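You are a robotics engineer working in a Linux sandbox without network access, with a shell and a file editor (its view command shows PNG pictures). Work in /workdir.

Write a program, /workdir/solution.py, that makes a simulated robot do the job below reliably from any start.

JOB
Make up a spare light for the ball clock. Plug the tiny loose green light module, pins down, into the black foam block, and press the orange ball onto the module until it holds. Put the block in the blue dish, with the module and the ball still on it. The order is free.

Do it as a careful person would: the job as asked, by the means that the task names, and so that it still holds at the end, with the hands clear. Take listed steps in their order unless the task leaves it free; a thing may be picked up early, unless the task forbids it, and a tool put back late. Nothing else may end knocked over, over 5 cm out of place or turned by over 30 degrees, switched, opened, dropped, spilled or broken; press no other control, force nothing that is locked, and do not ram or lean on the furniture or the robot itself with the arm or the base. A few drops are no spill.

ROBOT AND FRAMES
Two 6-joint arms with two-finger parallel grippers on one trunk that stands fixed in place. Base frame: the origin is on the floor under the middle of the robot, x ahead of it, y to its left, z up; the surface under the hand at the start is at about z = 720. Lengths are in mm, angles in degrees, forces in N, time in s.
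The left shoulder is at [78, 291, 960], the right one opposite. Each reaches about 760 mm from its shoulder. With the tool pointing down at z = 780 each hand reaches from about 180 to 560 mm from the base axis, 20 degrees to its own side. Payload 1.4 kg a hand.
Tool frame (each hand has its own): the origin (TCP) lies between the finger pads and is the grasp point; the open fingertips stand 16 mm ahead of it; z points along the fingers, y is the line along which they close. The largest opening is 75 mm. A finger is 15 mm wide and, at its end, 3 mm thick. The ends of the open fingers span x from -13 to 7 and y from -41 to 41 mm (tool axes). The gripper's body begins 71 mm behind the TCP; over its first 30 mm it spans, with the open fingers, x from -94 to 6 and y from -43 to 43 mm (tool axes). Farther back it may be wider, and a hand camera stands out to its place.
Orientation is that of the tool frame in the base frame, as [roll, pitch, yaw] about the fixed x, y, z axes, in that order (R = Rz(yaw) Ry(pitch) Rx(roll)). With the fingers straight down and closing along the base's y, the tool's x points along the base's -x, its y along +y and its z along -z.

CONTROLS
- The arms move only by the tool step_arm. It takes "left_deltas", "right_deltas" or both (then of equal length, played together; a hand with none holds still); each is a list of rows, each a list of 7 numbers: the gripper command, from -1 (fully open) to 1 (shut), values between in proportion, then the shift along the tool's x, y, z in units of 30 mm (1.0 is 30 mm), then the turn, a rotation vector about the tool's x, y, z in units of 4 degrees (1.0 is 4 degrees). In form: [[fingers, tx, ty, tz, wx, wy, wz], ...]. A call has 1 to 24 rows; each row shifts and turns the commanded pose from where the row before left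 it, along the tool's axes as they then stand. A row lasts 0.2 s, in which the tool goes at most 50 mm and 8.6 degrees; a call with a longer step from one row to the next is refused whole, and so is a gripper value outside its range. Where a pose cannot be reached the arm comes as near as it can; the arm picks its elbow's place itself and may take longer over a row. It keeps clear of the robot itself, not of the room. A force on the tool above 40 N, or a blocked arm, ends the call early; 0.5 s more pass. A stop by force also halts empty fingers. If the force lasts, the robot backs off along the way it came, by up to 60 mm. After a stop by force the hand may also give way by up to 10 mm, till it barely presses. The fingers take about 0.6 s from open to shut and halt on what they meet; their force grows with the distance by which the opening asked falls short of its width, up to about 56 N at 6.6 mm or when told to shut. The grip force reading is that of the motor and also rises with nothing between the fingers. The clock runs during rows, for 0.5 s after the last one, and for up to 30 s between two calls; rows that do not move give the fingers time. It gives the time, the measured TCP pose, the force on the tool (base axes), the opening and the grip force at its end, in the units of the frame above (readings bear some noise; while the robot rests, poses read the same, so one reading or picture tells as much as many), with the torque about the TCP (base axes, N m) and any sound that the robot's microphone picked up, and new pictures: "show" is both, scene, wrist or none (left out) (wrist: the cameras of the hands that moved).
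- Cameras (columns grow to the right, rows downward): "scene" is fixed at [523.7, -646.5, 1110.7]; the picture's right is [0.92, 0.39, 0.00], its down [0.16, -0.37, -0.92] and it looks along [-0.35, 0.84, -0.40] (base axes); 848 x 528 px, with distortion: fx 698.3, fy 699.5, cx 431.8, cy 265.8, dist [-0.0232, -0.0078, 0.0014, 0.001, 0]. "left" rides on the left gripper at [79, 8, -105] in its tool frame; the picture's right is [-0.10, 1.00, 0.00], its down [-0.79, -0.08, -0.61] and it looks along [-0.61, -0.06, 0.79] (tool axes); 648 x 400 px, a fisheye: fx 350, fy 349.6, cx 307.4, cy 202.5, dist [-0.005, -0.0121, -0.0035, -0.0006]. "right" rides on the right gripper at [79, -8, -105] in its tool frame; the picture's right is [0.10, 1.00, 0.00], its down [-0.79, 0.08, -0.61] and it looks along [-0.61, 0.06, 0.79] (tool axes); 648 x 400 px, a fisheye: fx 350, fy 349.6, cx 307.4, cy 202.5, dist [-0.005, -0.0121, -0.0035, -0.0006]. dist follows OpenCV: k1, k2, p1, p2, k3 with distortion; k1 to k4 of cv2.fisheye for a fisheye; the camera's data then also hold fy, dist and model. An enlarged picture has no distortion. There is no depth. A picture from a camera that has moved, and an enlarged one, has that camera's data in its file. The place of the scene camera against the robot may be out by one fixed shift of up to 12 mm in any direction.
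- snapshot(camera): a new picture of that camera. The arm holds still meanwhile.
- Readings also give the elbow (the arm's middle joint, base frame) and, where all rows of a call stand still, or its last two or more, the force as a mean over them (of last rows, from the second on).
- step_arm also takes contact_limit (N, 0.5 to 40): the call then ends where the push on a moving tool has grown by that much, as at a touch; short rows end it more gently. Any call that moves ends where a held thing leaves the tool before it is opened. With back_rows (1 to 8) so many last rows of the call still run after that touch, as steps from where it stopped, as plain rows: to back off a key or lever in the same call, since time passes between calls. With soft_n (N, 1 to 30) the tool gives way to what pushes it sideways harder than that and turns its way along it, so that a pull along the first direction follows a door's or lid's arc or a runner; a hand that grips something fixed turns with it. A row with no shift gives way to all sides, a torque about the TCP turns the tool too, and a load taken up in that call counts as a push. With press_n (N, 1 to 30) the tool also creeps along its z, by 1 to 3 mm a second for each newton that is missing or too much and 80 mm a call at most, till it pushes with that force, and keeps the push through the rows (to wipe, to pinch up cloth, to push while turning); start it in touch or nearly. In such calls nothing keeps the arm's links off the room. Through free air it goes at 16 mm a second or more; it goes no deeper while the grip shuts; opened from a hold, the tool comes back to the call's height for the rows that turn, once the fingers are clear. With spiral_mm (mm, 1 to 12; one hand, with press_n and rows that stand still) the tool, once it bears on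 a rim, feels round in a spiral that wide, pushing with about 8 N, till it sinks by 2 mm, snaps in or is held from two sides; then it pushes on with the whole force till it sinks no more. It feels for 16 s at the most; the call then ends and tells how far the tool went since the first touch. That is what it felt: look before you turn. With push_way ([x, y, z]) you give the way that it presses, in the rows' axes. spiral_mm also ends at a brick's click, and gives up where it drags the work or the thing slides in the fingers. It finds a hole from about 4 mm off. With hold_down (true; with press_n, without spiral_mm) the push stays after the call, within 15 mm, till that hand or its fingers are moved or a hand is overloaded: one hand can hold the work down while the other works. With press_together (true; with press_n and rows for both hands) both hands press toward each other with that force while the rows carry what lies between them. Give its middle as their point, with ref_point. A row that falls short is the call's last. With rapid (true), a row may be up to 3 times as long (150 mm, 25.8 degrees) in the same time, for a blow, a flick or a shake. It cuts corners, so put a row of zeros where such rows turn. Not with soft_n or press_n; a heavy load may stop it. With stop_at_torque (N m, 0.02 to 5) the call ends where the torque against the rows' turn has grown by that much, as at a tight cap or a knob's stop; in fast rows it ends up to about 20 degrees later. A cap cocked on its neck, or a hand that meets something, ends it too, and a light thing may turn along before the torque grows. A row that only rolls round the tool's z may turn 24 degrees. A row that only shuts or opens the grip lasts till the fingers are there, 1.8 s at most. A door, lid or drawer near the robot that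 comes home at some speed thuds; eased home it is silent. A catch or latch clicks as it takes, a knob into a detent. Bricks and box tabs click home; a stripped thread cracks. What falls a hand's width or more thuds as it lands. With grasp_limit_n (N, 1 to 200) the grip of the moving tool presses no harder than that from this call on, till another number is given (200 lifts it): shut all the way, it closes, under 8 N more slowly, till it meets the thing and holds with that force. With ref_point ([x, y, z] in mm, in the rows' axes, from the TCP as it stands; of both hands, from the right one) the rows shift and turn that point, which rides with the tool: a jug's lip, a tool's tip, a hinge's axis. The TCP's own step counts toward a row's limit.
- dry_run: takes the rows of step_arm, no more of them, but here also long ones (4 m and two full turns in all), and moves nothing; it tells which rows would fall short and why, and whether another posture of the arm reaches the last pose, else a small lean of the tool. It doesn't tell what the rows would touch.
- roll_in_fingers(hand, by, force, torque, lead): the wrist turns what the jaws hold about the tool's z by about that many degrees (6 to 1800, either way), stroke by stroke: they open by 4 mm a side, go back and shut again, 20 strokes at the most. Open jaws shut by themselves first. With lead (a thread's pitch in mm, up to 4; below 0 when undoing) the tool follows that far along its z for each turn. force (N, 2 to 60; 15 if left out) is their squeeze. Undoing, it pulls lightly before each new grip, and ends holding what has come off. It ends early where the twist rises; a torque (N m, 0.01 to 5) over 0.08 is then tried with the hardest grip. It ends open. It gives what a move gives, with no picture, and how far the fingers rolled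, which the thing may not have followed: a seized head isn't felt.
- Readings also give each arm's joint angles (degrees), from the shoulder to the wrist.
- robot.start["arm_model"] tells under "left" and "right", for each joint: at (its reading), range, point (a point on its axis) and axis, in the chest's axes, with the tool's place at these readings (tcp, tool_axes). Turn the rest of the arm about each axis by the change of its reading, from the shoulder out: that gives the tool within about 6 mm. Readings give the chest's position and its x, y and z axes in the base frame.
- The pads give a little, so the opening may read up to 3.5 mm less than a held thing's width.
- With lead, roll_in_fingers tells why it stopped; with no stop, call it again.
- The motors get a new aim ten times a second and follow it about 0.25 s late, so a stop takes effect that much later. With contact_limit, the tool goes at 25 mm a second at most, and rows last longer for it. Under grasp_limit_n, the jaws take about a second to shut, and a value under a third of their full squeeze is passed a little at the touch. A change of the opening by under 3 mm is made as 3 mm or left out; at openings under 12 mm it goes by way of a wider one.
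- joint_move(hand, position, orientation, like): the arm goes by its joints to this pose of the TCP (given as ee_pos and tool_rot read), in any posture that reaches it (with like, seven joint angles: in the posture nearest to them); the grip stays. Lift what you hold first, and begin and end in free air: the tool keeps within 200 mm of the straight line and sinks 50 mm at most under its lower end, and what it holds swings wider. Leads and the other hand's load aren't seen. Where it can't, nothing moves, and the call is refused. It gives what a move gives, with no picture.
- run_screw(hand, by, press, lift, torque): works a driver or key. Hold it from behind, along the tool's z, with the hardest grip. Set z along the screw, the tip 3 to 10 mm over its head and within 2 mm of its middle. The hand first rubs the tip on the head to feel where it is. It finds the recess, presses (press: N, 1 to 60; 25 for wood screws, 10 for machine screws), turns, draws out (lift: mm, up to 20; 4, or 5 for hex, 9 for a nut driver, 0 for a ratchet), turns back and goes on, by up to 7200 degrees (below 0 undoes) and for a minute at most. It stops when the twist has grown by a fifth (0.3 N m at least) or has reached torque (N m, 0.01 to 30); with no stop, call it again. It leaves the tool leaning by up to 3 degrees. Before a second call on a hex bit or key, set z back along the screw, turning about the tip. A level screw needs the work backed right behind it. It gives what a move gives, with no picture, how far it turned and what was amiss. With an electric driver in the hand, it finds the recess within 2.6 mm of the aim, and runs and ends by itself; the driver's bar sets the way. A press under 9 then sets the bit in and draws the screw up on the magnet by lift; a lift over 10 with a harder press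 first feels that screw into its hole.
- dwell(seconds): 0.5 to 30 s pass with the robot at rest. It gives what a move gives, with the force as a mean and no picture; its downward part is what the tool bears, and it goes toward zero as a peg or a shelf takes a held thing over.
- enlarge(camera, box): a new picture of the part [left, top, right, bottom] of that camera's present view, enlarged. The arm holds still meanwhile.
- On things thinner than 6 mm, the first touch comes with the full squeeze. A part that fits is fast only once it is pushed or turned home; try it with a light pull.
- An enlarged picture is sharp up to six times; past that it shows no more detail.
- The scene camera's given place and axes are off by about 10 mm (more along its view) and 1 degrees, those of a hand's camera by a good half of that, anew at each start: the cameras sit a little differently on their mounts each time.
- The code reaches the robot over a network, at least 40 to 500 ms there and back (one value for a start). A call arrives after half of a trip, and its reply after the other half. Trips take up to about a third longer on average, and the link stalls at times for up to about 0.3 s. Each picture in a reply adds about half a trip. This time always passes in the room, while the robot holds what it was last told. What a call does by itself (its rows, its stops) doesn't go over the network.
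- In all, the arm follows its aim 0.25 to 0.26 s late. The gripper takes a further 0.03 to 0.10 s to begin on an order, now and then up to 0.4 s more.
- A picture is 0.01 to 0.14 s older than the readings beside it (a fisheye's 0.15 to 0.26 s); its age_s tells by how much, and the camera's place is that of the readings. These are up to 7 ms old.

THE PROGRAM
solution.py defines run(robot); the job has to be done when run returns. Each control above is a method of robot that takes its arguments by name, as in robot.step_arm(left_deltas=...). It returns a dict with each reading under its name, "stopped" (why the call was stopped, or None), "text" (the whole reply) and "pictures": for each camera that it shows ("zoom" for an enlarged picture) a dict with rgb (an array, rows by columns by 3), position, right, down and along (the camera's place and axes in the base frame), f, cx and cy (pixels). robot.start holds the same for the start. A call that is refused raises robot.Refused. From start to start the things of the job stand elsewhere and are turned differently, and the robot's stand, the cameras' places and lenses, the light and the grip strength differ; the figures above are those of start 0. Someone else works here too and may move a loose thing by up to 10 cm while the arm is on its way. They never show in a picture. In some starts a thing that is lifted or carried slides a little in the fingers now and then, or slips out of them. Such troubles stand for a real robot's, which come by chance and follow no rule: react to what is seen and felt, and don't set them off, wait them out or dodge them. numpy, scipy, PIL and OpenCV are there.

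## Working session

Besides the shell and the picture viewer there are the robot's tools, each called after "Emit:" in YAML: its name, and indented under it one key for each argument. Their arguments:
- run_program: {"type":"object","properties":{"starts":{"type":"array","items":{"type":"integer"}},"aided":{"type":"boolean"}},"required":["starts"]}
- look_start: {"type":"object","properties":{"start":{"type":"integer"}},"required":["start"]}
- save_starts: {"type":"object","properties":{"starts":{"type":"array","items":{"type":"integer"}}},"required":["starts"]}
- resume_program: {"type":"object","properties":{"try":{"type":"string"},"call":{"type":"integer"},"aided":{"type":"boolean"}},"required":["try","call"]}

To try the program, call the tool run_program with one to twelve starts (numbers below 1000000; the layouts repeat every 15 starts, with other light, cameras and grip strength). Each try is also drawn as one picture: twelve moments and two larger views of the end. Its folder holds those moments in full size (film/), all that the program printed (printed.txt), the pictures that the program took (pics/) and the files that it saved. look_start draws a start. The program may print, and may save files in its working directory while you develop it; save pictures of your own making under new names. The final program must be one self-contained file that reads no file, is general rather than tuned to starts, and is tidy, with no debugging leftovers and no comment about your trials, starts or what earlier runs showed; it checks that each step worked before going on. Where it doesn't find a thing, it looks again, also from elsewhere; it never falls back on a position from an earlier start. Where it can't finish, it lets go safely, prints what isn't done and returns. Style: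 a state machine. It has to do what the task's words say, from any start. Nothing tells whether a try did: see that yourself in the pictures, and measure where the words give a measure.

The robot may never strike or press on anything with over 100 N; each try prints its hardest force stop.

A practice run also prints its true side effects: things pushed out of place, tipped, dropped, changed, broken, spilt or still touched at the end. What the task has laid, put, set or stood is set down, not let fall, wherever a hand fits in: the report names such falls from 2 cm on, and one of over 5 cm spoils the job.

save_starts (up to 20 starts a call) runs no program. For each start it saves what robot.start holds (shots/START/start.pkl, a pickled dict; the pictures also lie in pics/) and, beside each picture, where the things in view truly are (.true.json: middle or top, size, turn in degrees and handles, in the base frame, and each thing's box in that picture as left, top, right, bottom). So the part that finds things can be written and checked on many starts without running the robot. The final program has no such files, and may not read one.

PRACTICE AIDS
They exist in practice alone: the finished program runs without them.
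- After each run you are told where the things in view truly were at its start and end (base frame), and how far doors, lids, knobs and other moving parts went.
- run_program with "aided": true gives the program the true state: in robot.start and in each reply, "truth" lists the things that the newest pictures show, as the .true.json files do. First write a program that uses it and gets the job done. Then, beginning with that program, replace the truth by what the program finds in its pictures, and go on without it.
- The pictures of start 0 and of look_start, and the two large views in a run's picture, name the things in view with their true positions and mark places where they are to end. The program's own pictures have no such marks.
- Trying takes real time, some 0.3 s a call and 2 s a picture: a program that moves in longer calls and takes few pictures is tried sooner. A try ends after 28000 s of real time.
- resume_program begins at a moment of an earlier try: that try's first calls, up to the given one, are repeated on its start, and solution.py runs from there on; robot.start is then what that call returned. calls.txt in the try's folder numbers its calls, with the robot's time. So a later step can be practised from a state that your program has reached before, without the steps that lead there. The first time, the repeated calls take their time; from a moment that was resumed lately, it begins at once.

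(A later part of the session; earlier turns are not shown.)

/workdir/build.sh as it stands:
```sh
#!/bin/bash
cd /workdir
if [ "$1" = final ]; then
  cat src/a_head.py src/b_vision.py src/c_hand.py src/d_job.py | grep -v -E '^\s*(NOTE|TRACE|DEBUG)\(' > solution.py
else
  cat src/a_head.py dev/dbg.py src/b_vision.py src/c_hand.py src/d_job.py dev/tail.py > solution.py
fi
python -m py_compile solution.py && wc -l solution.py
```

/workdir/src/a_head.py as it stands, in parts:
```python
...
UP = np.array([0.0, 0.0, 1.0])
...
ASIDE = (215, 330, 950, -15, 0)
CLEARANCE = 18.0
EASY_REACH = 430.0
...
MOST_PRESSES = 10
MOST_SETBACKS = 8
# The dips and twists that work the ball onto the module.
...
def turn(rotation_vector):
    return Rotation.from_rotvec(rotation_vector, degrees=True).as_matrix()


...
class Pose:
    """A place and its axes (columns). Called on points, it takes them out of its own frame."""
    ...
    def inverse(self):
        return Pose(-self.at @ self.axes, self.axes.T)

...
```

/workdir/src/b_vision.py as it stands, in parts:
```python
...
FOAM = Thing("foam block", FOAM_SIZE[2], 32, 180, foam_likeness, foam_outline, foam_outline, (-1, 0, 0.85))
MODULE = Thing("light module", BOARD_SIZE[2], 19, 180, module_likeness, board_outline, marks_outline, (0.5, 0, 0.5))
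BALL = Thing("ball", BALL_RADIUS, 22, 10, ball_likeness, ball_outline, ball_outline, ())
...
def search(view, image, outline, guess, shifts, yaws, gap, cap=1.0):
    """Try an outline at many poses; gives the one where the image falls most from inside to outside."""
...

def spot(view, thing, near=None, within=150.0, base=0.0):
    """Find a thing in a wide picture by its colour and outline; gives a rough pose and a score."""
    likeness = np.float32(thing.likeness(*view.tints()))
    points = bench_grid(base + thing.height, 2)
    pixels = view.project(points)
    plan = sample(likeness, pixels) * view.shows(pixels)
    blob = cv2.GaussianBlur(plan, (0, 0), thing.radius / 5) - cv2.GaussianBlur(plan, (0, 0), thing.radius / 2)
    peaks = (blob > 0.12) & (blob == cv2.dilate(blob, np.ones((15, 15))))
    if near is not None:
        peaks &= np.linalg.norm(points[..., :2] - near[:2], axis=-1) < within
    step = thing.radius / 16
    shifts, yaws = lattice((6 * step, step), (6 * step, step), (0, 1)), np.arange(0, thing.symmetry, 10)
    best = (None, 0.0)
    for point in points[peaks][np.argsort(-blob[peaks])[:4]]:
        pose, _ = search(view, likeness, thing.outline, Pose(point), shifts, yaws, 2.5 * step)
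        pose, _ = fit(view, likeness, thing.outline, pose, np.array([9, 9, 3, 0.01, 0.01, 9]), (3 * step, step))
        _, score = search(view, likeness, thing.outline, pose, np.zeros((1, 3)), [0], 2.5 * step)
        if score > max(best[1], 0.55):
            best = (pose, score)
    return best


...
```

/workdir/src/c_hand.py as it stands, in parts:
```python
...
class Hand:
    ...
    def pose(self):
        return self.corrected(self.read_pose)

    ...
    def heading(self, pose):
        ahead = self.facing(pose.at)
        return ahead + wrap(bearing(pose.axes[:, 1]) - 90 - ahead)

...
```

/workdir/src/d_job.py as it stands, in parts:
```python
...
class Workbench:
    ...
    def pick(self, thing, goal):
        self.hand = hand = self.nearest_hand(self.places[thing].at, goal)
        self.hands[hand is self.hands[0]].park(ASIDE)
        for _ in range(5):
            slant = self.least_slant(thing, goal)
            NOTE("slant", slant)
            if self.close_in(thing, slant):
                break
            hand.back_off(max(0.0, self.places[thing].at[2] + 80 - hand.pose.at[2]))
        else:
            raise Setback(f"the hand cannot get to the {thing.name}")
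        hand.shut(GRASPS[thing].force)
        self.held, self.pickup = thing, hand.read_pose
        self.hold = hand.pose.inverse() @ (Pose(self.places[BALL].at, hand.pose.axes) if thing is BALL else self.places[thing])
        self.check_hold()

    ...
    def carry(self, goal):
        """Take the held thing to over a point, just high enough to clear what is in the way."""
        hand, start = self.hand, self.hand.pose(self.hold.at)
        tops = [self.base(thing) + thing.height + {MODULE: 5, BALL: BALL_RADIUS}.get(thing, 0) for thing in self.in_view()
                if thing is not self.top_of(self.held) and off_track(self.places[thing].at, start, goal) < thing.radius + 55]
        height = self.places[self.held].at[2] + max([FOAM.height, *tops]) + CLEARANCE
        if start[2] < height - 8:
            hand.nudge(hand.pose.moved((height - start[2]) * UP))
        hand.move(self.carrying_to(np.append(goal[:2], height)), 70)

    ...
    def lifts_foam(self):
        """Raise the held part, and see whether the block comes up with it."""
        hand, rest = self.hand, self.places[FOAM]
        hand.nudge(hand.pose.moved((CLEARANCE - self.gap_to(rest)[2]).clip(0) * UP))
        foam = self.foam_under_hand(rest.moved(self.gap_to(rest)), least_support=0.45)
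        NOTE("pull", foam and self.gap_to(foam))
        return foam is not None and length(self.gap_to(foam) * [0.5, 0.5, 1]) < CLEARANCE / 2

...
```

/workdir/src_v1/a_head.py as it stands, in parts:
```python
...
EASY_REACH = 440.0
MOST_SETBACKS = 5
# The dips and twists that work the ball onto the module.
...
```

Emit:
run_program:
  starts: [1,3,5,6,10,11,13,14]
  aided: true

```text
start 1: the program ran to its end; ended at 348 s after 385 calls; force stops 0; side effects: none; picture: runs/036_start1/film.png
truly, at the start (base frame, mm): black foam block middle [475.0, 58.0, 724.0], turned -63.0 degrees; light module from the foam block middle [339.0, 164.0, 724.0], turned 78.0 degrees; blue dish middle [329.0, -182.0, 731.0], turned -127.0 degrees; tester contact slider middle [547.0, 278.0, 745.0], slid to -0.0 (shut 0.0, open 12.0); ping pong ball middle [530.0, -40.0, 740.0], turned -90.0 degrees; cell tester middle [565.0, 310.0, 733.0], turned -90.0 degrees; green carrier board middle [595.0, -355.0, 757.0], turned -86.0 degrees; alkaline cell middle [518.0, 440.0, 729.0], turned -90.0 degrees; alkaline cell middle [538.0, 440.0, 729.0], turned -90.0 degrees
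truly, at the end (base frame, mm): black foam block middle [357.0, 15.0, 724.0], turned -76.0 degrees; light module from the foam block middle [348.0, 37.0, 732.0], turned -176.0 degrees; blue dish middle [329.0, -182.0, 731.0], turned -127.0 degrees; ping pong ball middle [530.0, -40.0, 740.0], turned -90.0 degrees; green carrier board middle [595.0, -355.0, 757.0], turned -86.0 degrees; alkaline cell middle [518.0, 440.0, 729.0], turned -90.0 degrees; sleeve offcut middle [672.0, -240.0, 757.0], turned -98.0 degrees
truly, parts that move: tester contact slider slides from 0 (shut) to 12 (open) mm: -0 at the start, -0 to -0 on the way, -0 at the end
BRING_PART: a pose is out of the left hand's reach
BRING_PART: a pose is out of the left hand's reach
BRING_PART: a pose is out of the left hand's reach
BRING_PART: a pose is out of the left hand's reach
BRING_PART: a pose is out of the left hand's reach
BRING_PART: a pose is out of the left hand's reach
BRING_PART: a pose is out of the left hand's reach
BRING_PART: a pose is out of the left hand's reach
PUT_BACK: stopped in row 6 (left hand): the held thing left the tool; the commanded pose is now the measured one
Not done: the module is not plugged into the foam block; the ball is not on the module; the block is not in the dish.

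start 3: the program ran to its end; ended at 397 s after 411 calls; force stops 0; side effects: none; picture: runs/036_start3/film.png
truly, at the start (base frame, mm): black foam block middle [461.0, -111.0, 724.0], turned -136.0 degrees; light module from the foam block middle [327.0, 45.0, 724.0], turned 171.0 degrees; blue dish middle [245.0, -114.0, 731.0], turned -172.0 degrees; ping pong ball middle [530.0, -90.0, 740.0], turned -90.0 degrees; tester contact slider middle [547.0, 229.0, 745.0], slid to -0.0 (shut 0.0, open 12.0); cell tester middle [565.0, 260.0, 733.0], turned -90.0 degrees; green carrier board middle [595.0, -405.0, 757.0], turned -86.0 degrees; alkaline cell middle [518.0, 390.0, 729.0], turned -90.0 degrees; alkaline cell middle [538.0, 390.0, 729.0], turned -90.0 degrees; small cell tray middle [550.0, 390.0, 726.0], turned -90.0 degrees; rechargeable cell middle [558.0, 390.0, 729.0], turned -90.0 degrees; offcut tin middle [685.0, -295.0, 761.0], turned -84.0 degrees
truly, at the end (base frame, mm): black foam block middle [360.0, -37.0, 724.0], turned -120.0 degrees; light module from the foam block middle [258.0, 27.0, 724.0], turned 170.0 degrees; blue dish middle [245.0, -114.0, 731.0], turned -172.0 degrees; ping pong ball middle [530.0, -90.0, 740.0], turned -90.0 degrees; tester contact slider middle [547.0, 229.0, 745.0], slid to -0.0 (shut 0.0, open 12.0); alkaline cell middle [518.0, 390.0, 729.0], turned -90.0 degrees; cell tester middle [565.0, 260.0, 733.0], turned -90.0 degrees; alkaline cell middle [538.0, 390.0, 729.0], turned -90.0 degrees; small cell tray middle [550.0, 390.0, 726.0], turned -90.0 degrees; rechargeable cell middle [558.0, 390.0, 729.0], turned -90.0 degrees; rechargeable cell middle [578.0, 390.0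, 729.0], turned -90.0 degrees; sponge middle [550.0, 505.0, 736.0]
truly, parts that move: tester contact slider slides from 0 (shut) to 12 (open) mm: -0 at the start, -0 to -0 on the way, -0 at the end
PICK_PART: the light module is not in sight
BRING_PART: a pose is out of the right hand's reach
BRING_PART: a pose is out of the right hand's reach
BRING_PART: a pose is out of the right hand's reach
BRING_PART: a pose is out of the right hand's reach
BRING_PART: a pose is out of the right hand's reach
BRING_PART: a pose is out of the right hand's reach
BRING_PART: a pose is out of the right hand's reach
BRING_PART: a pose is out of the right hand's reach
Not done: the module is not plugged into the foam block; the ball is not on the module; the block is not in the dish.

start 5: the program ran to its end; ended at 324 s after 378 calls; force stops 0; side effects: led spare tipped; picture: runs/036_start5/film.png
truly, at the start (base frame, mm): black foam block middle [508.0, 105.0, 724.0], turned 102.0 degrees; light module from the foam block middle [395.0, 76.0, 724.0], turned -48.0 degrees; blue dish middle [457.0, -146.0, 731.0], turned 121.0 degrees; alkaline cell middle [568.0, 440.0, 729.0], turned -90.0 degrees; sponge middle [600.0, 555.0, 736.0]; alkaline cell middle [588.0, 440.0, 729.0], turned -90.0 degrees; red flat cell tub middle [580.0, 655.0, 745.0], turned -90.0 degrees; small cell tray middle [600.0, 440.0, 726.0], turned -90.0 degrees; rechargeable cell middle [608.0, 440.0, 729.0], turned -90.0 degrees; rechargeable cell middle [628.0, 440.0, 729.0], turned -90.0 degrees; cell tester middle [615.0, 310.0, 733.0], turned -90.0 degrees; tester contact slider middle [597.0, 278.0, 745.0], slid to -0.0 (shut 0.0, open 12.0); ping pong ball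 middle [580.0, -40.0, 740.0], turned -90.0 degrees
truly, at the end (base frame, mm): black foam block middle [336.0, -15.0, 724.0], turned 76.0 degrees; light module from the foam block middle [389.0, 59.0, 724.0], turned 131.0 degrees; blue dish middle [457.0, -146.0, 731.0], turned 121.0 degrees; ping pong ball middle [580.0, -40.0, 740.0], turned -90.0 degrees; tester contact slider middle [597.0, 278.0, 745.0], slid to -0.0 (shut 0.0, open 12.0); cell tester middle [615.0, 310.0, 733.0], turned -90.0 degrees; yellow jumper wire middle [801.0, -6.0, 749.0]; blue jumper wire middle [802.0, -9.0, 753.0]; white jumper wire middle [805.0, -13.0, 756.0]; teal jumper wire middle [814.0, -3.0, 755.0]; alkaline cell middle [568.0, 440.0, 729.0], turned -90.0 degrees; alkaline cell middle [588.0, 440.0, 729.0], turned -90.0 degrees; small cell tray middle [600.0, 440.0, 726.0], turned -90.0 degrees
truly, parts that move: tester contact slider slides from 0 (shut) to 12 (open) mm: -0 at the start, -0 to -0 on the way, -0 at the end; third right parts cabinet drawer slides from 0 (shut) to 125 (open) mm: 0 at the start, 0 to 0 on the way, 0 at the end; bottom right parts cabinet drawer slides from 0 (shut) to 125 (open) mm: 0 at the start, 0 to 0 on the way, 0 at the end; second right parts cabinet drawer slides from 0 (shut) to 125 (open) mm: 0 at the start, 0 to 0 on the way, 0 at the end; third third parts cabinet drawer slides from 0 (shut) to 125 (open) mm: 0 at the start, 0 to 0 on the way, 0 at the end; bottom third parts cabinet drawer slides from 0 (shut) to 125 (open) mm: 0 at the start, 0 to 0 on the way, 0 at the end
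BRING_PART: stopped in row 6 (left hand): the held thing left the tool; the commanded pose is now the measured one
PICK_PART: the light module is not in sight
PICK_PART: the light module is not in sight
PICK_PART: the light module is out of reach
PICK_PART: the light module is not in sight
PICK_PART: the light module is not in sight
PICK_PART: the light module is not in sight
PICK_PART: the light module is out of reach
PICK_PART: the light module is not in sight
Not done: the module is not plugged into the foam block; the ball is not on the module; the block is not in the dish.

start 6: the program ran to its end; ended at 691 s after 608 calls; force stops 0; side effects: none; picture: runs/036_start6/film.png
truly, at the start (base frame, mm): black foam block middle [473.0, 29.0, 724.0], turned -87.0 degrees; light module from the foam block middle [364.0, 250.0, 724.0], turned -90.0 degrees; blue dish middle [326.0, -244.0, 731.0], turned -180.0 degrees; ping pong ball middle [530.0, -40.0, 740.0], turned -90.0 degrees; green carrier board middle [595.0, -355.0, 757.0], turned -86.0 degrees; tester contact slider middle [547.0, 278.0, 745.0], slid to -0.0 (shut 0.0, open 12.0); sleeve offcut middle [672.0, -240.0, 757.0], turned -98.0 degrees; offcut tin middle [685.0, -245.0, 761.0], turned -84.0 degrees; sleeve offcut middle [685.0, -245.0, 757.0], turned -84.0 degrees; cell tester middle [565.0, 310.0, 733.0], turned -90.0 degrees; soldering iron middle [690.0, -465.0, 787.0], turned 0.0 degrees; brass wool pot middle [715.0, -385.0, 763.0], turned -90.0 degrees; alkaline cell middle [518.0, 440.0, 729.0], turned -90.0 degrees
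truly, at the end (base frame, mm): black foam block middle [310.0, 11.0, 724.0], turned -96.0 degrees; light module from the foam block middle [310.0, 11.0, 732.0], turned 84.0 degrees; blue dish middle [326.0, -244.0, 731.0], turned -180.0 degrees; ping pong ball middle [529.0, -39.0, 740.0], turned -90.0 degrees; sleeve offcut middle [672.0, -240.0, 757.0], turned -98.0 degrees; sleeve offcut middle [685.0, -245.0, 757.0], turned -84.0 degrees; offcut tin middle [685.0, -245.0, 761.0], turned -84.0 degrees; sleeve offcut middle [698.0, -250.0, 757.0], turned -70.0 degrees; ping pong ball middle [792.0, -39.0, 755.0], turned -104.0 degrees; black jumper wire middle [808.0, -83.0, 775.0]; ping pong ball middle [803.0, 8.0, 755.0], turned -104.0 degrees; clock breadboard middle [815.0, -4.0, 726.0], turned -104.0 degrees; yellow jumper wire middle [821.0, -75.0, 803.0]; white jumper wire middle [822.0, -68.0, 797.0]; green carrier board middle [595.0, -355.0, 757.0], turned -86.0 degrees; bare copper lead middle [655.0, -330.0, 754.0], turned -70.0 degrees
truly, parts that move: tester contact slider slides from 0 (shut) to 12 (open) mm: -0 at the start, -0 to -0 on the way, -0 at the end
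PRESS_PART: a pose is out of the left hand's reach
BRING_PART: stopped in row 15 (left hand): the held thing left the tool; the commanded pose is now the measured one
BRING_PART: a pose is out of the right hand's reach
BRING_PART: a pose is out of the right hand's reach
BRING_PART: a pose is out of the right hand's reach
BRING_PART: a pose is out of the right hand's reach
BRING_PART: a pose is out of the right hand's reach
BRING_PART: a pose is out of the right hand's reach
BRING_PART: the light module is not in sight
Not done: the ball is not on the module; the block is not in the dish.

start 10: the program ran to its end; ended at 234 s after 306 calls; force stops 0; side effects: none; picture: runs/036_start10/film.png
truly, at the start (base frame, mm): black foam block middle [523.0, 127.0, 724.0], turned -55.0 degrees; light module from the foam block middle [389.0, 146.0, 724.0], turned -15.0 degrees; blue dish middle [362.0, 25.0, 731.0], turned 68.0 degrees; tester contact slider middle [597.0, 328.0, 745.0], slid to -0.0 (shut 0.0, open 12.0); ping pong ball middle [580.0, 10.0, 740.0], turned -90.0 degrees; cell tester middle [615.0, 360.0, 733.0], turned -90.0 degrees; alkaline cell middle [568.0, 490.0, 729.0], turned -90.0 degrees; alkaline cell middle [588.0, 490.0, 729.0], turned -90.0 degrees
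truly, at the end (base frame, mm): black foam block middle [349.0, 206.0, 724.0], turned -52.0 degrees; light module from the foam block middle [293.0, 141.0, 724.0], turned -25.0 degrees; blue dish middle [362.0, 25.0, 731.0], turned 68.0 degrees; ping pong ball middle [580.0, 10.0, 740.0], turned -90.0 degrees; tester contact slider middle [597.0, 328.0, 745.0], slid to -0.0 (shut 0.0, open 12.0); cell tester middle [615.0, 360.0, 733.0], turned -90.0 degrees
truly, parts that move: tester contact slider slides from 0 (shut) to 12 (open) mm: -0 at the start, -0 to -0 on the way, -0 at the end
BRING_PART: stopped in row 9 (left hand): the held thing left the tool; the commanded pose is now the measured one
SURVEY: the ball is not in sight
PICK_PART: the light module is not in sight
PICK_PART: the light module is not in sight
PICK_PART: the light module is not in sight
SURVEY: the ball is not in sight
PICK_PART: the light module is not in sight
PICK_PART: the light module is not in sight
PICK_PART: the light module is not in sight
Not done: the module is not plugged into the foam block; the ball is not on the module; the block is not in the dish.

start 11: the program ran to its end; ended at 539 s after 518 calls; force stops 0; side effects: none; picture: runs/036_start11/film.png
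truly, at the start (base frame, mm): black foam block middle [436.0, 113.0, 724.0], turned 2.0 degrees; light module from the foam block middle [337.0, 232.0, 724.0], turned -139.0 degrees; blue dish middle [374.0, -150.0, 731.0], turned 38.0 degrees; ping pong ball middle [480.0, 10.0, 740.0], turned -90.0 degrees; tester contact slider middle [497.0, 329.0, 745.0], slid to -0.0 (shut 0.0, open 12.0); cell tester middle [515.0, 360.0, 733.0], turned -90.0 degrees; green carrier board middle [545.0, -305.0, 757.0], turned -86.0 degrees; alkaline cell middle [468.0, 490.0, 729.0], turned -90.0 degrees; sleeve offcut middle [622.0, -190.0, 757.0], turned -98.0 degrees; alkaline cell middle [488.0, 490.0, 729.0], turned -90.0 degrees
truly, at the end (base frame, mm): black foam block middle [435.0, 109.0, 724.0], turned 2.0 degrees; light module from the foam block middle [435.0, 109.0, 732.0], turned -178.0 degrees; blue dish middle [374.0, -150.0, 731.0], turned 38.0 degrees; ping pong ball middle [479.0, 12.0, 740.0], turned -90.0 degrees; red timekeeper module middle [732.0, -21.0, 734.0], turned -104.0 degrees; sleeve offcut middle [622.0, -190.0, 757.0], turned -98.0 degrees; offcut tin middle [635.0, -195.0, 761.0], turned -84.0 degrees; sleeve offcut middle [635.0, -195.0, 757.0], turned -84.0 degrees; black jumper wire middle [758.0, -33.0, 775.0]; clock breadboard middle [765.0, 46.0, 726.0], turned -104.0 degrees; tester contact slider middle [497.0, 329.0, 745.0], slid to -0.0 (shut 0.0, open 12.0); sleeve offcut middle [648.0, -200.0, 757.0], turned -70.0 degrees; ping pong ball middle [765.0, 108.0, 755.0], turned -104.0 degrees; seconds light module middle [765.0, 108.0, 736.0], turned -104.0 degrees; white jumper wire middle [796.0, 84.0, 776.0]; barrel power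 plug middle [764.0, -116.0, 801.0], turned -158.0 degrees
truly, parts that move: tester contact slider slides from 0 (shut) to 12 (open) mm: -0 at the start, -0 to -0 on the way, -0 at the end; third right parts cabinet drawer slides from 0 (shut) to 125 (open) mm: 0 at the start, 0 to 0 on the way, 0 at the end; bottom right parts cabinet drawer slides from 0 (shut) to 125 (open) mm: 0 at the start, 0 to 0 on the way, 0 at the end; second right parts cabinet drawer slides from 0 (shut) to 125 (open) mm: 0 at the start, 0 to 0 on the way, 0 at the end; third third parts cabinet drawer slides from 0 (shut) to 125 (open) mm: 0 at the start, 0 to 0 on the way, 0 at the end; top right parts cabinet drawer slides from 0 (shut) to 125 (open) mm: 0 at the start, 0 to 0 on the way, 0 at the end; red binding post turns from 0 (shut) to 270 (open) degrees: -0 at the start, -0 to -0 on the way, -0 at the end
BRING_PART: the light module is not in sight
BRING_PART: the light module is not in sight
BRING_PART: the foam block is not where it seemed to be
BRING_PART: the foam block is not where it seemed to be
PICK_PART: the ball is not in sight
PICK_PART: the ball is not in sight
PICK_PART: the ball is not in sight
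PICK_PART: the ball is not in sight
PICK_PART: the ball is not in sight
Not done: the ball is not on the module; the block is not in the dish.

start 13: the program ran to its end; ended at 321 s after 341 calls; force stops 0; side effects: none; picture: runs/036_start13/film.png
truly, at the start (base frame, mm): black foam block middle [449.0, -76.0, 724.0], turned 8.0 degrees; light module from the foam block middle [291.0, 83.0, 724.0], turned 115.0 degrees; blue dish middle [378.0, -211.0, 731.0], turned 33.0 degrees; ping pong ball middle [530.0, -40.0, 740.0], turned -90.0 degrees; tester contact slider middle [547.0, 278.0, 745.0], slid to -0.0 (shut 0.0, open 12.0); green carrier board middle [595.0, -355.0, 757.0], turned -86.0 degrees
truly, at the end (base frame, mm): black foam block middle [411.0, -54.0, 724.0], turned 4.0 degrees; light module from the foam block middle [299.0, -52.0, 724.0], turned 112.0 degrees; blue dish middle [378.0, -211.0, 731.0], turned 33.0 degrees; ping pong ball middle [530.0, -40.0, 740.0], turned -90.0 degrees; alkaline cell middle [518.0, 440.0, 729.0], turned -90.0 degrees; tester contact slider middle [547.0, 278.0, 745.0], slid to -0.0 (shut 0.0, open 12.0); alkaline cell middle [538.0, 440.0, 729.0], turned -90.0 degrees; cell tester middle [565.0, 310.0, 733.0], turned -90.0 degrees; green carrier board middle [595.0, -355.0, 757.0], turned -86.0 degrees; small cell tray middle [550.0, 440.0, 726.0], turned -90.0 degrees; offcut tin middle [685.0, -245.0, 761.0], turned -84.0 degrees; rechargeable cell middle [558.0, 440.0, 729.0], turned -90.0 degrees; rechargeable cell middle [578.0, 440.0, 729.0], turned -90.0 degrees
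truly, parts that move: tester contact slider slides from 0 (shut) to 12 (open) mm: -0 at the start, -0 to -0 on the way, -0 at the end
FETCH_FOAM: the foam block is not in sight
PICK_PART: the light module is not in sight
PICK_PART: the light module is not in sight
PICK_PART: the light module is not in sight
PICK_PART: the light module is not in sight
BRING_PART: stopped in row 5 (left hand): the held thing left the tool; the commanded pose is now the measured one
PICK_PART: the light module is not in sight
PICK_PART: the light module is not in sight
PICK_PART: the light module is not in sight
Not done: the module is not plugged into the foam block; the ball is not on the module; the block is not in the dish.

start 14: the program ran to its end; ended at 332 s after 282 calls; force stops 0; side effects: none; picture: runs/036_start14/film.png
truly, at the start (base frame, mm): black foam block middle [494.0, 175.0, 724.0], turned 75.0 degrees; light module from the foam block middle [367.0, 92.0, 724.0], turned -17.0 degrees; blue dish middle [332.0, -145.0, 731.0], turned -64.0 degrees; ping pong ball middle [580.0, 10.0, 740.0], turned -90.0 degrees; tester contact slider middle [597.0, 328.0, 745.0], slid to -0.0 (shut 0.0, open 12.0); green carrier board middle [645.0, -305.0, 757.0], turned -86.0 degrees; cell tester middle [615.0, 360.0, 733.0], turned -90.0 degrees; offcut tin middle [735.0, -195.0, 761.0], turned -84.0 degrees; alkaline cell middle [568.0, 490.0, 729.0], turned -90.0 degrees; alkaline cell middle [588.0, 490.0, 729.0], turned -90.0 degrees; small cell tray middle [600.0, 490.0, 726.0], turned -90.0 degrees; rechargeable cell middle [608.0, 490.0, 729.0], turned -90.0 degrees; rechargeable cell middle [628.0, 490.0, 729.0], turned -90.0 degrees
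truly, at the end (base frame, mm): black foam block middle [362.0, 30.0, 724.0], turned 48.0 degrees; light module from the foam block middle [367.0, 92.0, 724.0], turned -17.0 degrees; blue dish middle [332.0, -145.0, 731.0], turned -64.0 degrees; ping pong ball middle [580.0, 10.0, 740.0], turned -90.0 degrees; tester contact slider middle [597.0, 328.0, 745.0], slid to -0.0 (shut 0.0, open 12.0); cell tester middle [615.0, 360.0, 733.0], turned -90.0 degrees; white jumper wire middle [805.0, 37.0, 756.0]; teal jumper wire middle [814.0, 47.0, 755.0]
truly, parts that move: tester contact slider slides from 0 (shut) to 12 (open) mm: -0 at the start, -0 to -0 on the way, -0 at the end; third right parts cabinet drawer slides from 0 (shut) to 125 (open) mm: 0 at the start, 0 to 0 on the way, 0 at the end; second right parts cabinet drawer slides from 0 (shut) to 125 (open) mm: 0 at the start, 0 to 0 on the way, 0 at the end; bottom right parts cabinet drawer slides from 0 (shut) to 125 (open) mm: 0 at the start, 0 to 0 on the way, 0 at the end
PICK_PART: the light module is not in sight
SURVEY: the ball is not in sight
PICK_PART: the light module is not in sight
PICK_PART: the light module is not in sight
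FETCH_FOAM: the foam block is not in sight
SURVEY: the ball is not in sight
FETCH_FOAM: the foam block is not in sight
FETCH_FOAM: the foam block is not in sight
FETCH_FOAM: the foam block is not in sight
Not done: the module is not plugged into the foam block; the ball is not on the module; the block is not in the dish.
```

```bash
cd /workdir && python - <<'E'
def sub(path,old,new):
    s=open(path).read(); assert s.count(old)==1,(path,old,s.count(old)); open(path,'w').write(s.replace(old,new))
b,d='src/b_vision.py','src/d_job.py'
sub(b,'def spot(view, thing, near=None, within=150.0, base=0.0):','def spot(view, thing, near=None, base=0.0):')
sub(b,'axis=-1) < within','axis=-1) < 150')
sub(d,'''        self.hold = hand.pose.inverse() @ (Pose(self.places[BALL].at, hand.pose.axes) if thing is BALL else self.places[thing])
''','''        axes = {FOAM: self.places[FOAM].axes, MODULE: turn(hand.heading(hand.pose) * UP), BALL: hand.pose.axes}[thing]
        self.hold = hand.pose.inverse() @ Pose(self.places[thing].at, axes)
''')
E
for s in 1 5 6 10 13; do echo == $s; grep -B7 -A5 'left the tool' runs/036_start$s/trace.txt | grep -v 'black foam' | cut -c1-130; done; grep -n -B8 -m3 'STATE RECOVER' runs/036_start6/trace.txt | cut -c1-130
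```

```text
== 1
      TRUE light module [354.0, 12.0, 750.0] 61.0 0 [746.0, 754.0]
 l t339.4 n24 at[351.5  13.1 762.8] lead[ 2.8 -0.3  5.1] Fz-2.2 w19.2 g13.1   
      TRUE light module [352.0, 15.0, 746.0] -159.0 2 [742.0, 750.0]
STATE RECOVER
 l t342.1 n10 at[351.4  13.2 762.7] lead[ 2.9 -0.4  5.2] Fz-1.7 w19.2 g13.3   
      TRUE light module [352.0, 16.0, 746.0] -159.0 2 [742.0, 751.0]
STATE PUT_BACK
 l t344.4 n22 at[345.2  49.1 762.5] lead[0. 0. 0.] Fz-0.9 w0.0 g12.5  stopped in row 6 (left hand): the held thing left the tool; 
      TRUE light module [348.0, 37.0, 732.0] -176.0 0 [728.0, 736.0]
 l t346.0 n3 at[345.3  49.2 762.5] lead[-0.1 -0.1  0. ] Fz0.4 w38.1 g0.0   
 l t348.2 n8 at[346.4  48.  831. ] lead[ 1.3 -1.4  6.3] Fz-1.7 w38.1 g0.1   
== 5
 l t82.8 n2 at[391.4  72.7 737. ] lead[-0.   2.  -4.8] Fz2.7 w30.7 g0.0   
 l t85.6 n5 at[391.4  72.8 737. ] lead[-0.   1.9 -4.8] Fz2.7 w19.2 g13.2 {'grasp_limit_n': 15}  
   fit7 light module sup 1.00 at [392.5  71.6 723.5] yaw 133.9 tilt 0.1
hold [-1.7  0.  13.5] [179.9   0.1   0.5]
STATE BRING_PART
 l t88.9 n8 at[390.8  72.6 760.5] lead[ 3.3 -1.7  7.7] Fz-2.3 w19.2 g14.1   
      TRUE light module [395.0, 76.0, 746.0] -48.0 1 [742.0, 751.0]
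 l t91.8 n6 at[408.3   9.2 767.7] lead[0. 0. 0.] Fz0.4 w0.0 g19.9  stopped in row 6 (left hand): the held thing left the tool; the
      TRUE light module [389.0, 58.0, 724.0] 128.0 168 [717.0, 731.0]
STATE RECOVER
 l t94.8 n10 at[408.3   9.2 767.6] lead[0.  0.  0.1] Fz0.4 w0.0 g20.8   
      TRUE light module [389.0, 59.0, 724.0] 131.0 164 [715.0, 733.0]
STATE PUT_BACK
== 6
 l t137.2 n5 at[363.7   4.1 761.9] lead[ 1.5 -3.5  5.5] Fz-1.7 w19.0 g16.1   
      TRUE light module [362.0, -5.0, 751.0] 76.0 1 [746.0, 755.0]
   fit12 light module sup 0.92 at [363.9   4.7 748.1] yaw -103.2 tilt 0.4
hold [-0.7 -0.  13.8] [-179.9    0.    -0.2]
   fit13 foam block sup 0.94 at [362.1   2.1 726.7] yaw 82.1 tilt 0.1
pull [ 1.8  2.6 18.4]
STATE BRING_PART
 l t143.2 n24 at[384.6 -16.6 769.4] lead[0. 0. 0.] Fz-0.3 w0.0 g24.2  stopped in row 15 (left hand): the held thing left the tool;
      TRUE light module [400.0, -21.0, 724.0] -11.0 0 [720.0, 728.0]
STATE RECOVER
 l t146.4 n10 at[384.6 -16.6 769.3] lead[0.  0.  0.1] Fz0.2 w0.0 g23.7   
STATE PUT_BACK
 l t148.5 n3 at[384.5 -16.6 769.3] lead[0.1 0.  0.1] Fz0.7 w38.0 g0.1   
== 10
 l t69.0 n5 at[387.4 141.5 736.6] lead[-2.2  1.8 -4.4] Fz2.3 w19.4 g10.3 {'grasp_limit_n': 15}  
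      TRUE light module [389.0, 147.0, 724.0] -15.0 0 [720.0, 728.0]
   fit7 light module sup 1.00 at [387.9 141.4 723.5] yaw 163.1 tilt 0.1
hold [-0.6  0.  13.1] [-179.9   -0.3   -0.4]
STATE BRING_PART
 l t71.7 n7 at[386.6 142.1 761.1] lead[ 3.9 -2.   6.1] Fz-0.8 w19.4 g10.0   
      TRUE light module [388.0, 148.0, 748.0] -15.0 0 [744.0, 752.0]
 l t75.0 n9 at[288.  131.4 760.3] lead[0. 0. 0.] Fz0.7 w0.0 g0.0  stopped in row 9 (left hand): the held thing left the tool; the 
      TRUE light module [293.0, 141.0, 724.0] -25.0 0 [720.0, 728.0]
STATE RECOVER
 l t77.6 n10 at[288.  131.3 760.3] lead[0.  0.1 0. ] Fz-0.6 w0.0 g0.1   
STATE PUT_BACK
 l t79.1 n3 at[288.1 131.5 760.3] lead[-0.1 -0.1  0. ] Fz-0.3 w38.2 g0.0   
== 13
 l t192.3 n7 at[294.   94.9 761.5] lead[ 2.7 -2.8  5.4] Fz-1.7 w19.1 g13.7   
      TRUE light module [291.0, 83.0, 749.0] 115.0 0 [745.0, 753.0]
 l t195.7 n12 at[285.2 -57.  767.5] lead[-0.9 -0.2 -4.5] Fz0.7 w19.1 g13.6   
      TRUE light module [279.0, -71.0, 752.0] 99.0 0 [748.0, 756.0]
   fit14 light module sup 0.97 at [285.3 -57.8 751.6] yaw 97.9 tilt 0.4
hold [-0.7  0.  15.9] [179.7  -0.3   0.3]
   fit15 foam block sup 1.00 at [340.8 -20.9 728.4] yaw 8.8 tilt 0.9
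 l t199.8 n6 at[338.  -23.2 767.9] lead[0. 0. 0.] Fz0.4 w0.0 g0.1  stopped in row 5 (left hand): the held thing left the tool; the
      TRUE light module [299.0, -52.0, 724.0] 112.0 0 [720.0, 728.0]
STATE RECOVER
 l t202.7 n10 at[338.  -23.2 767.8] lead[0.  0.  0.1] Fz0.9 w0.0 g0.0   
STATE PUT_BACK
91-hold [-0.8 -0.1 13.9] [-179.9    0.    -0.3]
92-   fit11 foam block sup 0.92 at [360.4   0.4 726.9] yaw 81.8 tilt 0.1
93-gap [-4.8  8.1 14.8]
94-STATE PRESS_PART
95- l t129.6 n4 at[360.    6.5 749.9] lead[-2.2 -7.1 -3.3] Fz0.9 w19.0 g15.8   
96-      TRUE light module [360.0, -1.0, 739.0] 79.0 2 [734.0, 743.0]
97- l t131.3 n2 at[362.3   2.5 750.8] lead[-3.9 -5.5 -2.7] Fz2.8 w19.0 g15.6   
98-      TRUE light module [362.0, -5.0, 740.0] 78.0 1 [736.0, 744.0]
99:STATE RECOVER
--
102-      TRUE light module [362.0, -5.0, 751.0] 76.0 1 [746.0, 755.0]
103-   fit12 light module sup 0.92 at [363.9   4.7 748.1] yaw -103.2 tilt 0.4
104-hold [-0.7 -0.  13.8] [-179.9    0.    -0.2]
105-   fit13 foam block sup 0.94 at [362.1   2.1 726.7] yaw 82.1 tilt 0.1
106-pull [ 1.8  2.6 18.4]
107-STATE BRING_PART
108- l t143.2 n24 at[384.6 -16.6 769.4] lead[0. 0. 0.] Fz-0.3 w0.0 g24.2  stopped in row 15 (left hand): the held thing left the t
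109-      TRUE light module [400.0, -21.0, 724.0] -11.0 0 [720.0, 728.0]
110:STATE RECOVER
--
187-      TRUE light module [394.0, -22.0, 746.0] -10.0 1 [742.0, 750.0]
188- r t261.7 n7 at[334.8  46.2 763.3] lead[ 0.7  2.3 -0.6] Fz0.0 w19.5 g10.2   
189-      TRUE light module [338.0, 33.0, 749.0] 0.0 0 [745.0, 754.0]
190-   fit21 light module sup 1.00 at [335.1  46.2 749.5] yaw -175.4 tilt 0.4
191-hold [-0.3  0.1 13.8] [-179.8   -0.    -0. ]
192-   fit22 foam block sup 1.00 at [320.9   1.1 728.9] yaw 88.3 tilt 1.3
193- r t266.3 n5 at[317.2  -0.8 758.7] lead[3.4 1.8 3.9] Fz-0.8 w19.5 g10.2   
194-      TRUE light module [319.0, -12.0, 745.0] -2.0 1 [741.0, 750.0]
195:STATE RECOVER
```

```bash
cd /workdir && cat > dev/slides.py <<'E'
import re,glob,sys,numpy as np
for d in sorted(sum([glob.glob('/workdir/runs/'+p) for p in sys.argv[1:]],[])):
    last=None;state=None;t=0;out=[]
    for l in open(d+'/trace.txt'):
        if l.startswith('STATE'):
            state=l.split()[1]
            if state.startswith('PICK'): last=None
        m=re.match(r' ([lr]) t(\S+)',l)
        if m: t=m[2]
        if 'left the tool' in l: out.append(f'OUT {state} {t} {nm}')
        m=re.match(r'\s+fit\d+ (.+) sup',l)
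        if m and m[1]!='foam block' and m[1]!='dish': n0=m[1][:5]
        m=re.match(r'hold \[(.+?)\] \[(.+?)\]',l)
        if m:
            h=np.array(m[1].split(),float); nm=n0
            if last is not None and np.linalg.norm(h-last)>1.3: out.append(f'{state} {t} {nm} {np.round(h-last,1)}')
            last=h
    print(d[-12:],*out,sep=' | ')
E
python dev/slides.py '03[346]_*'; sed -n 76,94p runs/036_start6/trace.txt | cut -c1-130
```

```text
s/033_start0
s/033_start1 | OUT PLUG_MODULE 71.3 light
s/033_start2
s/034_start0
s/034_start1 | OUT PLUG_MODULE 67.7 light | PRESS_BALL 276.5 ball [ 1.6  0.  -0.5]
/034_start10
/034_start11
/034_start12
s/034_start3
s/034_start4
s/034_start5
s/034_start6 | PLUG_MODULE 89.7 light [-0.1 -0.   2.3] | PRESS_BALL 159.2 ball [2.2 0.  4.4]
s/034_start7
s/034_start8 | OUT PLUG_MODULE 103.2 light
s/034_start9
s/036_start1 | BRING_PART 96.6 light [-0.4  0.   2.3] | RECOVER 323.8 light [0.3 0.  1.6] | OUT PUT_BACK 344.4 light
/036_start10 | OUT BRING_PART 75.0 light
/036_start11 | BRING_PART 49.0 light [-0.   0.1  1.8]
/036_start13 | BRING_PART 195.7 light [0.  0.  1.6] | OUT BRING_PART 199.8 light
/036_start14
s/036_start3
s/036_start5 | OUT BRING_PART 91.8 light
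s/036_start6 | OUT BRING_PART 143.2 light | BRING_PART 575.9 light [-0.3  0.   2.6]
      TRUE light module [365.0, 250.0, 750.0] -90.0 0 [746.0, 754.0]
 l t110.3 n18 at[297.8  28.7 760.4] lead[-0.2 -0.7 -1.1] Fz1.8 w19.0 g16.2   
      TRUE light module [296.0, 16.0, 750.0] -130.0 0 [746.0, 754.0]
   fit8 light module sup 0.95 at [297.5  28.1 746.7] yaw 51.1 tilt 0.5
hold [-0.7  0.  13.7] [-180.     0.    -0.3]
   fit9 foam block sup 1.00 at [362.    6.8 726.4] yaw 81.7 tilt 0.9
 l t115.0 n6 at[361.2   6.2 761.5] lead[ 1.1  1.1 -2.1] Fz0.7 w19.0 g16.3   
      TRUE light module [358.0, -7.0, 751.0] -126.0 0 [747.0, 755.0]
 l t121.1 n24 at[359.4   7.1 758.1] lead[ 2.6 -0.6  5.2] Fz-2.1 w19.0 g15.8   
      TRUE light module [357.0, -2.0, 743.0] 16.0 2 [739.0, 747.0]
 l t124.7 n12 at[362.3  10.4 760.5] lead[-0.4 -4.2  4.6] Fz-0.7 w19.0 g16.4   
      TRUE light module [361.0, 2.0, 749.0] 79.0 2 [744.0, 754.0]
 l t126.4 n2 at[362.6   8.8 758.7] lead[-1.3 -4.4  1.5] Fz-1.3 w19.0 g16.3   
      TRUE light module [362.0, 1.0, 747.0] 79.0 1 [743.0, 752.0]
   fit10 light module sup 0.93 at [362.7   9.6 744.8] yaw -100.8 tilt 0.2
hold [-0.8 -0.1 13.9] [-179.9    0.    -0.3]
   fit11 foam block sup 0.92 at [360.4   0.4 726.9] yaw 81.8 tilt 0.1
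gap [-4.8  8.1 14.8]
STATE PRESS_PART
```

```bash
cd /workdir && sed -i 's/^CLEARANCE = 18.0/CLEARANCE = 14.0\nPULL_HEIGHT = 18.0/' src/a_head.py && python - <<'E'
def sub(path,old,new):
    s=open(path).read(); assert s.count(old)==1,(path,old,s.count(old)); open(path,'w').write(s.replace(old,new))
d='src/d_job.py'
sub(d,'(CLEARANCE - self.gap_to','(PULL_HEIGHT - self.gap_to')
sub(d,'< CLEARANCE / 2','< PULL_HEIGHT / 2')
sub(d,'max([FOAM.height, *tops])','max(tops, default=0)')
sub('src/a_head.py','MOST_SETBACKS = 8','MOST_SETBACKS = 5')
E
./build.sh
```

```text
1062 solution.py
```

Emit:
run_program:
  starts: [1,3,10]
  aided: true

```text
start 1: the program ran to its end; ended at 214 s after 285 calls; force stops 0; side effects: none; picture: runs/037_start1/film.png
truly, at the start (base frame, mm): black foam block middle [475.0, 58.0, 724.0], turned -63.0 degrees; light module from the foam block middle [339.0, 164.0, 724.0], turned 78.0 degrees; blue dish middle [329.0, -182.0, 731.0], turned -127.0 degrees; tester contact slider middle [547.0, 278.0, 745.0], slid to -0.0 (shut 0.0, open 12.0); ping pong ball middle [530.0, -40.0, 740.0], turned -90.0 degrees; cell tester middle [565.0, 310.0, 733.0], turned -90.0 degrees; green carrier board middle [595.0, -355.0, 757.0], turned -86.0 degrees; alkaline cell middle [518.0, 440.0, 729.0], turned -90.0 degrees; alkaline cell middle [538.0, 440.0, 729.0], turned -90.0 degrees
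truly, at the end (base frame, mm): black foam block middle [335.0, -180.0, 726.0], turned -97.0 degrees; light module from the foam block middle [335.0, -180.0, 734.0], turned 83.0 degrees; blue dish middle [329.0, -182.0, 731.0], turned -127.0 degrees; ping pong ball middle [335.0, -180.0, 753.0], turned -96.0 degrees; green carrier board middle [595.0, -355.0, 757.0], turned -86.0 degrees; sleeve offcut middle [672.0, -240.0, 757.0], turned -98.0 degrees; offcut tin middle [685.0, -245.0, 761.0], turned -84.0 degrees; sleeve offcut middle [698.0, -250.0, 757.0], turned -70.0 degrees; alkaline cell middle [518.0, 440.0, 729.0], turned -90.0 degrees; tester contact slider middle [547.0, 278.0, 745.0], slid to -0.0 (shut 0.0, open 12.0); alkaline cell middle [538.0, 440.0, 729.0], turned -90.0 degrees; cell tester middle [565.0, 310.0, 733.0], turned -90.0 degrees; small cell tray middle [550.0, 440.0, 726.0], turned -90.0 degrees; rechargeable cell middle [558.0, 440.0, 729.0], turned -90.0 degrees; soldering iron middle [690.0, -465.0, 787.0], turned 0.0 degrees; rechargeable cell middle [578.0, 440.0, 729.0], turned -90.0 degrees
truly, parts that move: tester contact slider slides from 0 (shut) to 12 (open) mm: -0 at the start, -0 to -0 on the way, -0 at the end
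The spare light stands in the dish.

start 3: the program ran to its end; ended at 275 s after 282 calls; force stops 0; side effects: none; picture: runs/037_start3/film.png
truly, at the start (base frame, mm): black foam block middle [461.0, -111.0, 724.0], turned -136.0 degrees; light module from the foam block middle [327.0, 45.0, 724.0], turned 171.0 degrees; blue dish middle [245.0, -114.0, 731.0], turned -172.0 degrees; ping pong ball middle [530.0, -90.0, 740.0], turned -90.0 degrees; tester contact slider middle [547.0, 229.0, 745.0], slid to -0.0 (shut 0.0, open 12.0); cell tester middle [565.0, 260.0, 733.0], turned -90.0 degrees; green carrier board middle [595.0, -405.0, 757.0], turned -86.0 degrees; alkaline cell middle [518.0, 390.0, 729.0], turned -90.0 degrees; alkaline cell middle [538.0, 390.0, 729.0], turned -90.0 degrees; small cell tray middle [550.0, 390.0, 726.0], turned -90.0 degrees; rechargeable cell middle [558.0, 390.0, 729.0], turned -90.0 degrees; offcut tin middle [685.0, -295.0, 761.0], turned -84.0 degrees
truly, at the end (base frame, mm): black foam block middle [245.0, -112.0, 726.0], turned -116.0 degrees; light module from the foam block middle [245.0, -112.0, 734.0], turned -116.0 degrees; blue dish middle [245.0, -114.0, 731.0], turned -172.0 degrees; ping pong ball middle [245.0, -112.0, 753.0], turned -68.0 degrees; alkaline cell middle [518.0, 390.0, 729.0], turned -90.0 degrees; alkaline cell middle [538.0, 390.0, 729.0], turned -90.0 degrees; tester contact slider middle [547.0, 229.0, 745.0], slid to -0.0 (shut 0.0, open 12.0); small cell tray middle [550.0, 390.0, 726.0], turned -90.0 degrees; rechargeable cell middle [558.0, 390.0, 729.0], turned -90.0 degrees; cell tester middle [565.0, 260.0, 733.0], turned -90.0 degrees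; rechargeable cell middle [578.0, 390.0, 729.0], turned -90.0 degrees; sponge middle [550.0, 505.0, 736.0]
truly, parts that move: tester contact slider slides from 0 (shut) to 12 (open) mm: -0 at the start, -0 to -0 on the way, -0 at the end
The spare light stands in the dish.

start 10: the program ran to its end; ended at 310 s after 397 calls; force stops 0; side effects: none; picture: runs/037_start10/film.png
truly, at the start (base frame, mm): black foam block middle [523.0, 127.0, 724.0], turned -55.0 degrees; light module from the foam block middle [389.0, 146.0, 724.0], turned -15.0 degrees; blue dish middle [362.0, 25.0, 731.0], turned 68.0 degrees; tester contact slider middle [597.0, 328.0, 745.0], slid to -0.0 (shut 0.0, open 12.0); ping pong ball middle [580.0, 10.0, 740.0], turned -90.0 degrees; cell tester middle [615.0, 360.0, 733.0], turned -90.0 degrees; alkaline cell middle [568.0, 490.0, 729.0], turned -90.0 degrees; alkaline cell middle [588.0, 490.0, 729.0], turned -90.0 degrees
truly, at the end (base frame, mm): black foam block middle [362.0, 24.0, 726.0], turned -79.0 degrees; light module from the foam block middle [362.0, 24.0, 734.0], turned -79.0 degrees; blue dish middle [362.0, 25.0, 731.0], turned 68.0 degrees; ping pong ball middle [362.0, 24.0, 753.0], turned -105.0 degrees; tester contact slider middle [597.0, 328.0, 745.0], slid to -0.0 (shut 0.0, open 12.0); cell tester middle [615.0, 360.0, 733.0], turned -90.0 degrees; offcut tin middle [735.0, -195.0, 761.0], turned -84.0 degrees; green carrier board middle [645.0, -305.0, 757.0], turned -86.0 degrees; yellow jumper wire middle [801.0, 44.0, 749.0]; blue jumper wire middle [802.0, 41.0, 753.0]
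truly, parts that move: tester contact slider slides from 0 (shut) to 12 (open) mm: -0 at the start, -0 to -0 on the way, -0 at the end
BRING_PART: stopped in row 5 (left hand): the held thing left the tool; the commanded pose is now the measured one
SURVEY: the ball is not in sight
The spare light stands in the dish.
```

```bash
cd /workdir && cat > dev/sum.py <<'E'
import re,glob,sys
for d in sorted(sum([glob.glob('/workdir/runs/'+p) for p in sys.argv[1:]],[])):
    o=[]
    for l in open(d+'/trace.txt'):
        l=re.sub(r'\s+',' ',l).strip()
        if l.startswith('STATE'):
            s=l.split()[1]
            if s not in('SURVEY','PULL_PART','LEAVE_PART'): o.append(('\n  ' if s[:4] in('PICK','FETC') else '')+s.replace('_PART',''))
        elif l.startswith('slant'): o.append('s'+l[6:])
        elif l.startswith('gap'):
            v=[float(x) for x in l[5:-1].split()]
            if v[2]<5: o.append('(%.1f %.1f %.1f)'%tuple(v))
        elif l.startswith('pull'): o.append('pull'+(l.split()[-1] if 'None' in l else '%.0f'%float(l[6:-1].split()[2])))
        elif l.startswith('check'): o.append(l)
        if 'heard' in l: o.append(re.search(r"'heard': '(.+?)'",l)[1].upper())
        if 'left the tool' in l: o.append('OUT')
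    print(d.split('/')[-1],*o)
E
python dev/sum.py '037_*'; grep 'locate ball' runs/037_start10/trace.txt;  grep 'locate ball' runs/036_start14/trace.txt
```

```text
037_start1 
  FETCH_FOAM s5 
  PICK s0 BRING PRESS SNAP (-0.9 0.8 0.5) pull1 
  PICK s20 BRING PRESS (-2.9 1.1 3.9) pull13 PRESS (-0.7 0.2 1.3) SNAP (0.4 -0.2 -0.7) pull-0 
  PICK_LIGHT s0 PUT_IN_DISH CHECK check [ 2.6 0.4 15.3]
037_start10 
  FETCH_FOAM s10 
  PICK s0 BRING OUT RECOVER PUT_BACK RECOVER PUT_BACK 
  FETCH_FOAM s0 
  PICK s0 BRING PRESS SNAP (-0.8 0.9 0.8) pull1 
  PICK s30 BRING PRESS (-3.1 0.8 4.3) pull15 PRESS (-1.0 0.2 1.8) SNAP (-0.7 -1.1 1.1) pull-3 
  PICK_LIGHT s0 PUT_IN_DISH CHECK check [-1.8 0.4 12.8]
037_start3 
  FETCH_FOAM s0 
  PICK s0 BRING PRESS (-3.6 0.8 -0.2) pull14 PRESS (-2.1 -0.9 -0.4) pull18 PRESS SNAP (-0.8 -0.1 -0.2) pull0 
  PICK s15 BRING PRESS (-1.8 -0.6 1.9) SNAP (-0.6 -0.2 -0.1) pull0 
  PICK_LIGHT s0 PUT_IN_DISH CHECK check [-0.9 1. 14.6]
locate ball [(array([602.4, -24.1]), 0.99), (array([561.6,   3.4]), 0.78)]
locate ball [(array([598.6, -23.4]), 1.0), (array([560.8,   2.7]), 0.67)]
locate ball [(array([561.2,   2.9]), 0.64)]
locate ball [(array([577.3,   0.8]), 1.0), (array([557.4,  10.4]), 1.0), (array([560.6,   2.7]), 0.6)]
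locate ball [(array([577.2,   2.3]), 1.0), (array([556.4,  14.7]), 1.0), (array([561.7,   3.3]), 0.72)]
locate ball [(array([578.9,  -0. ]), 1.0), (array([556.8,  14.4]), 1.0), (array([561.9,   3.3]), 0.71)]
locate ball [(array([431. , 195.3]), 1.0), (array([407.5, 208.2]), 0.92), (array([408.6, 198.8]), 1.0)]
locate ball [(array([616.3, -37.5]), 0.94), (array([603. ,  51.6]), 1.0), (array([585.8,  13.3]), 0.82)]
locate ball [(array([614.1, -35.8]), 0.94), (array([602.4,  53.5]), 1.0), (array([585.4,  13.6]), 0.81)]
locate ball [(array([584.1,  14.7]), 0.63)]
locate ball [(array([602.9, -19.8]), 0.89), (array([604.1,  50.3]), 1.0), (array([586.5,  12.7]), 0.78)]
locate ball [(array([606.8, -39.9]), 0.79), (array([586.8,  12.6]), 0.83)]
locate ball [(array([609.2, -40.4]), 0.78), (array([586.7,  12.7]), 0.82)]
locate ball [(array([613.3, -35.3]), 0.97), (array([600.6,  53.5]), 1.0), (array([585.4,  13.2]), 0.7)]
locate ball [(array([586.6,  12.7]), 0.76)]
locate ball [(array([602.7, -22.8]), 0.88), (array([604.7,  51.3]), 1.0), (array([587.1,  12.3]), 0.71)]
locate ball [(array([608.5, -38.3]), 0.83), (array([587. ,  12.4]), 0.73)]
locate ball [(array([614.9, -33.9]), 0.94), (array([600.7,  52.8]), 1.0), (array([584.9,  13.6]), 0.76)]
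```

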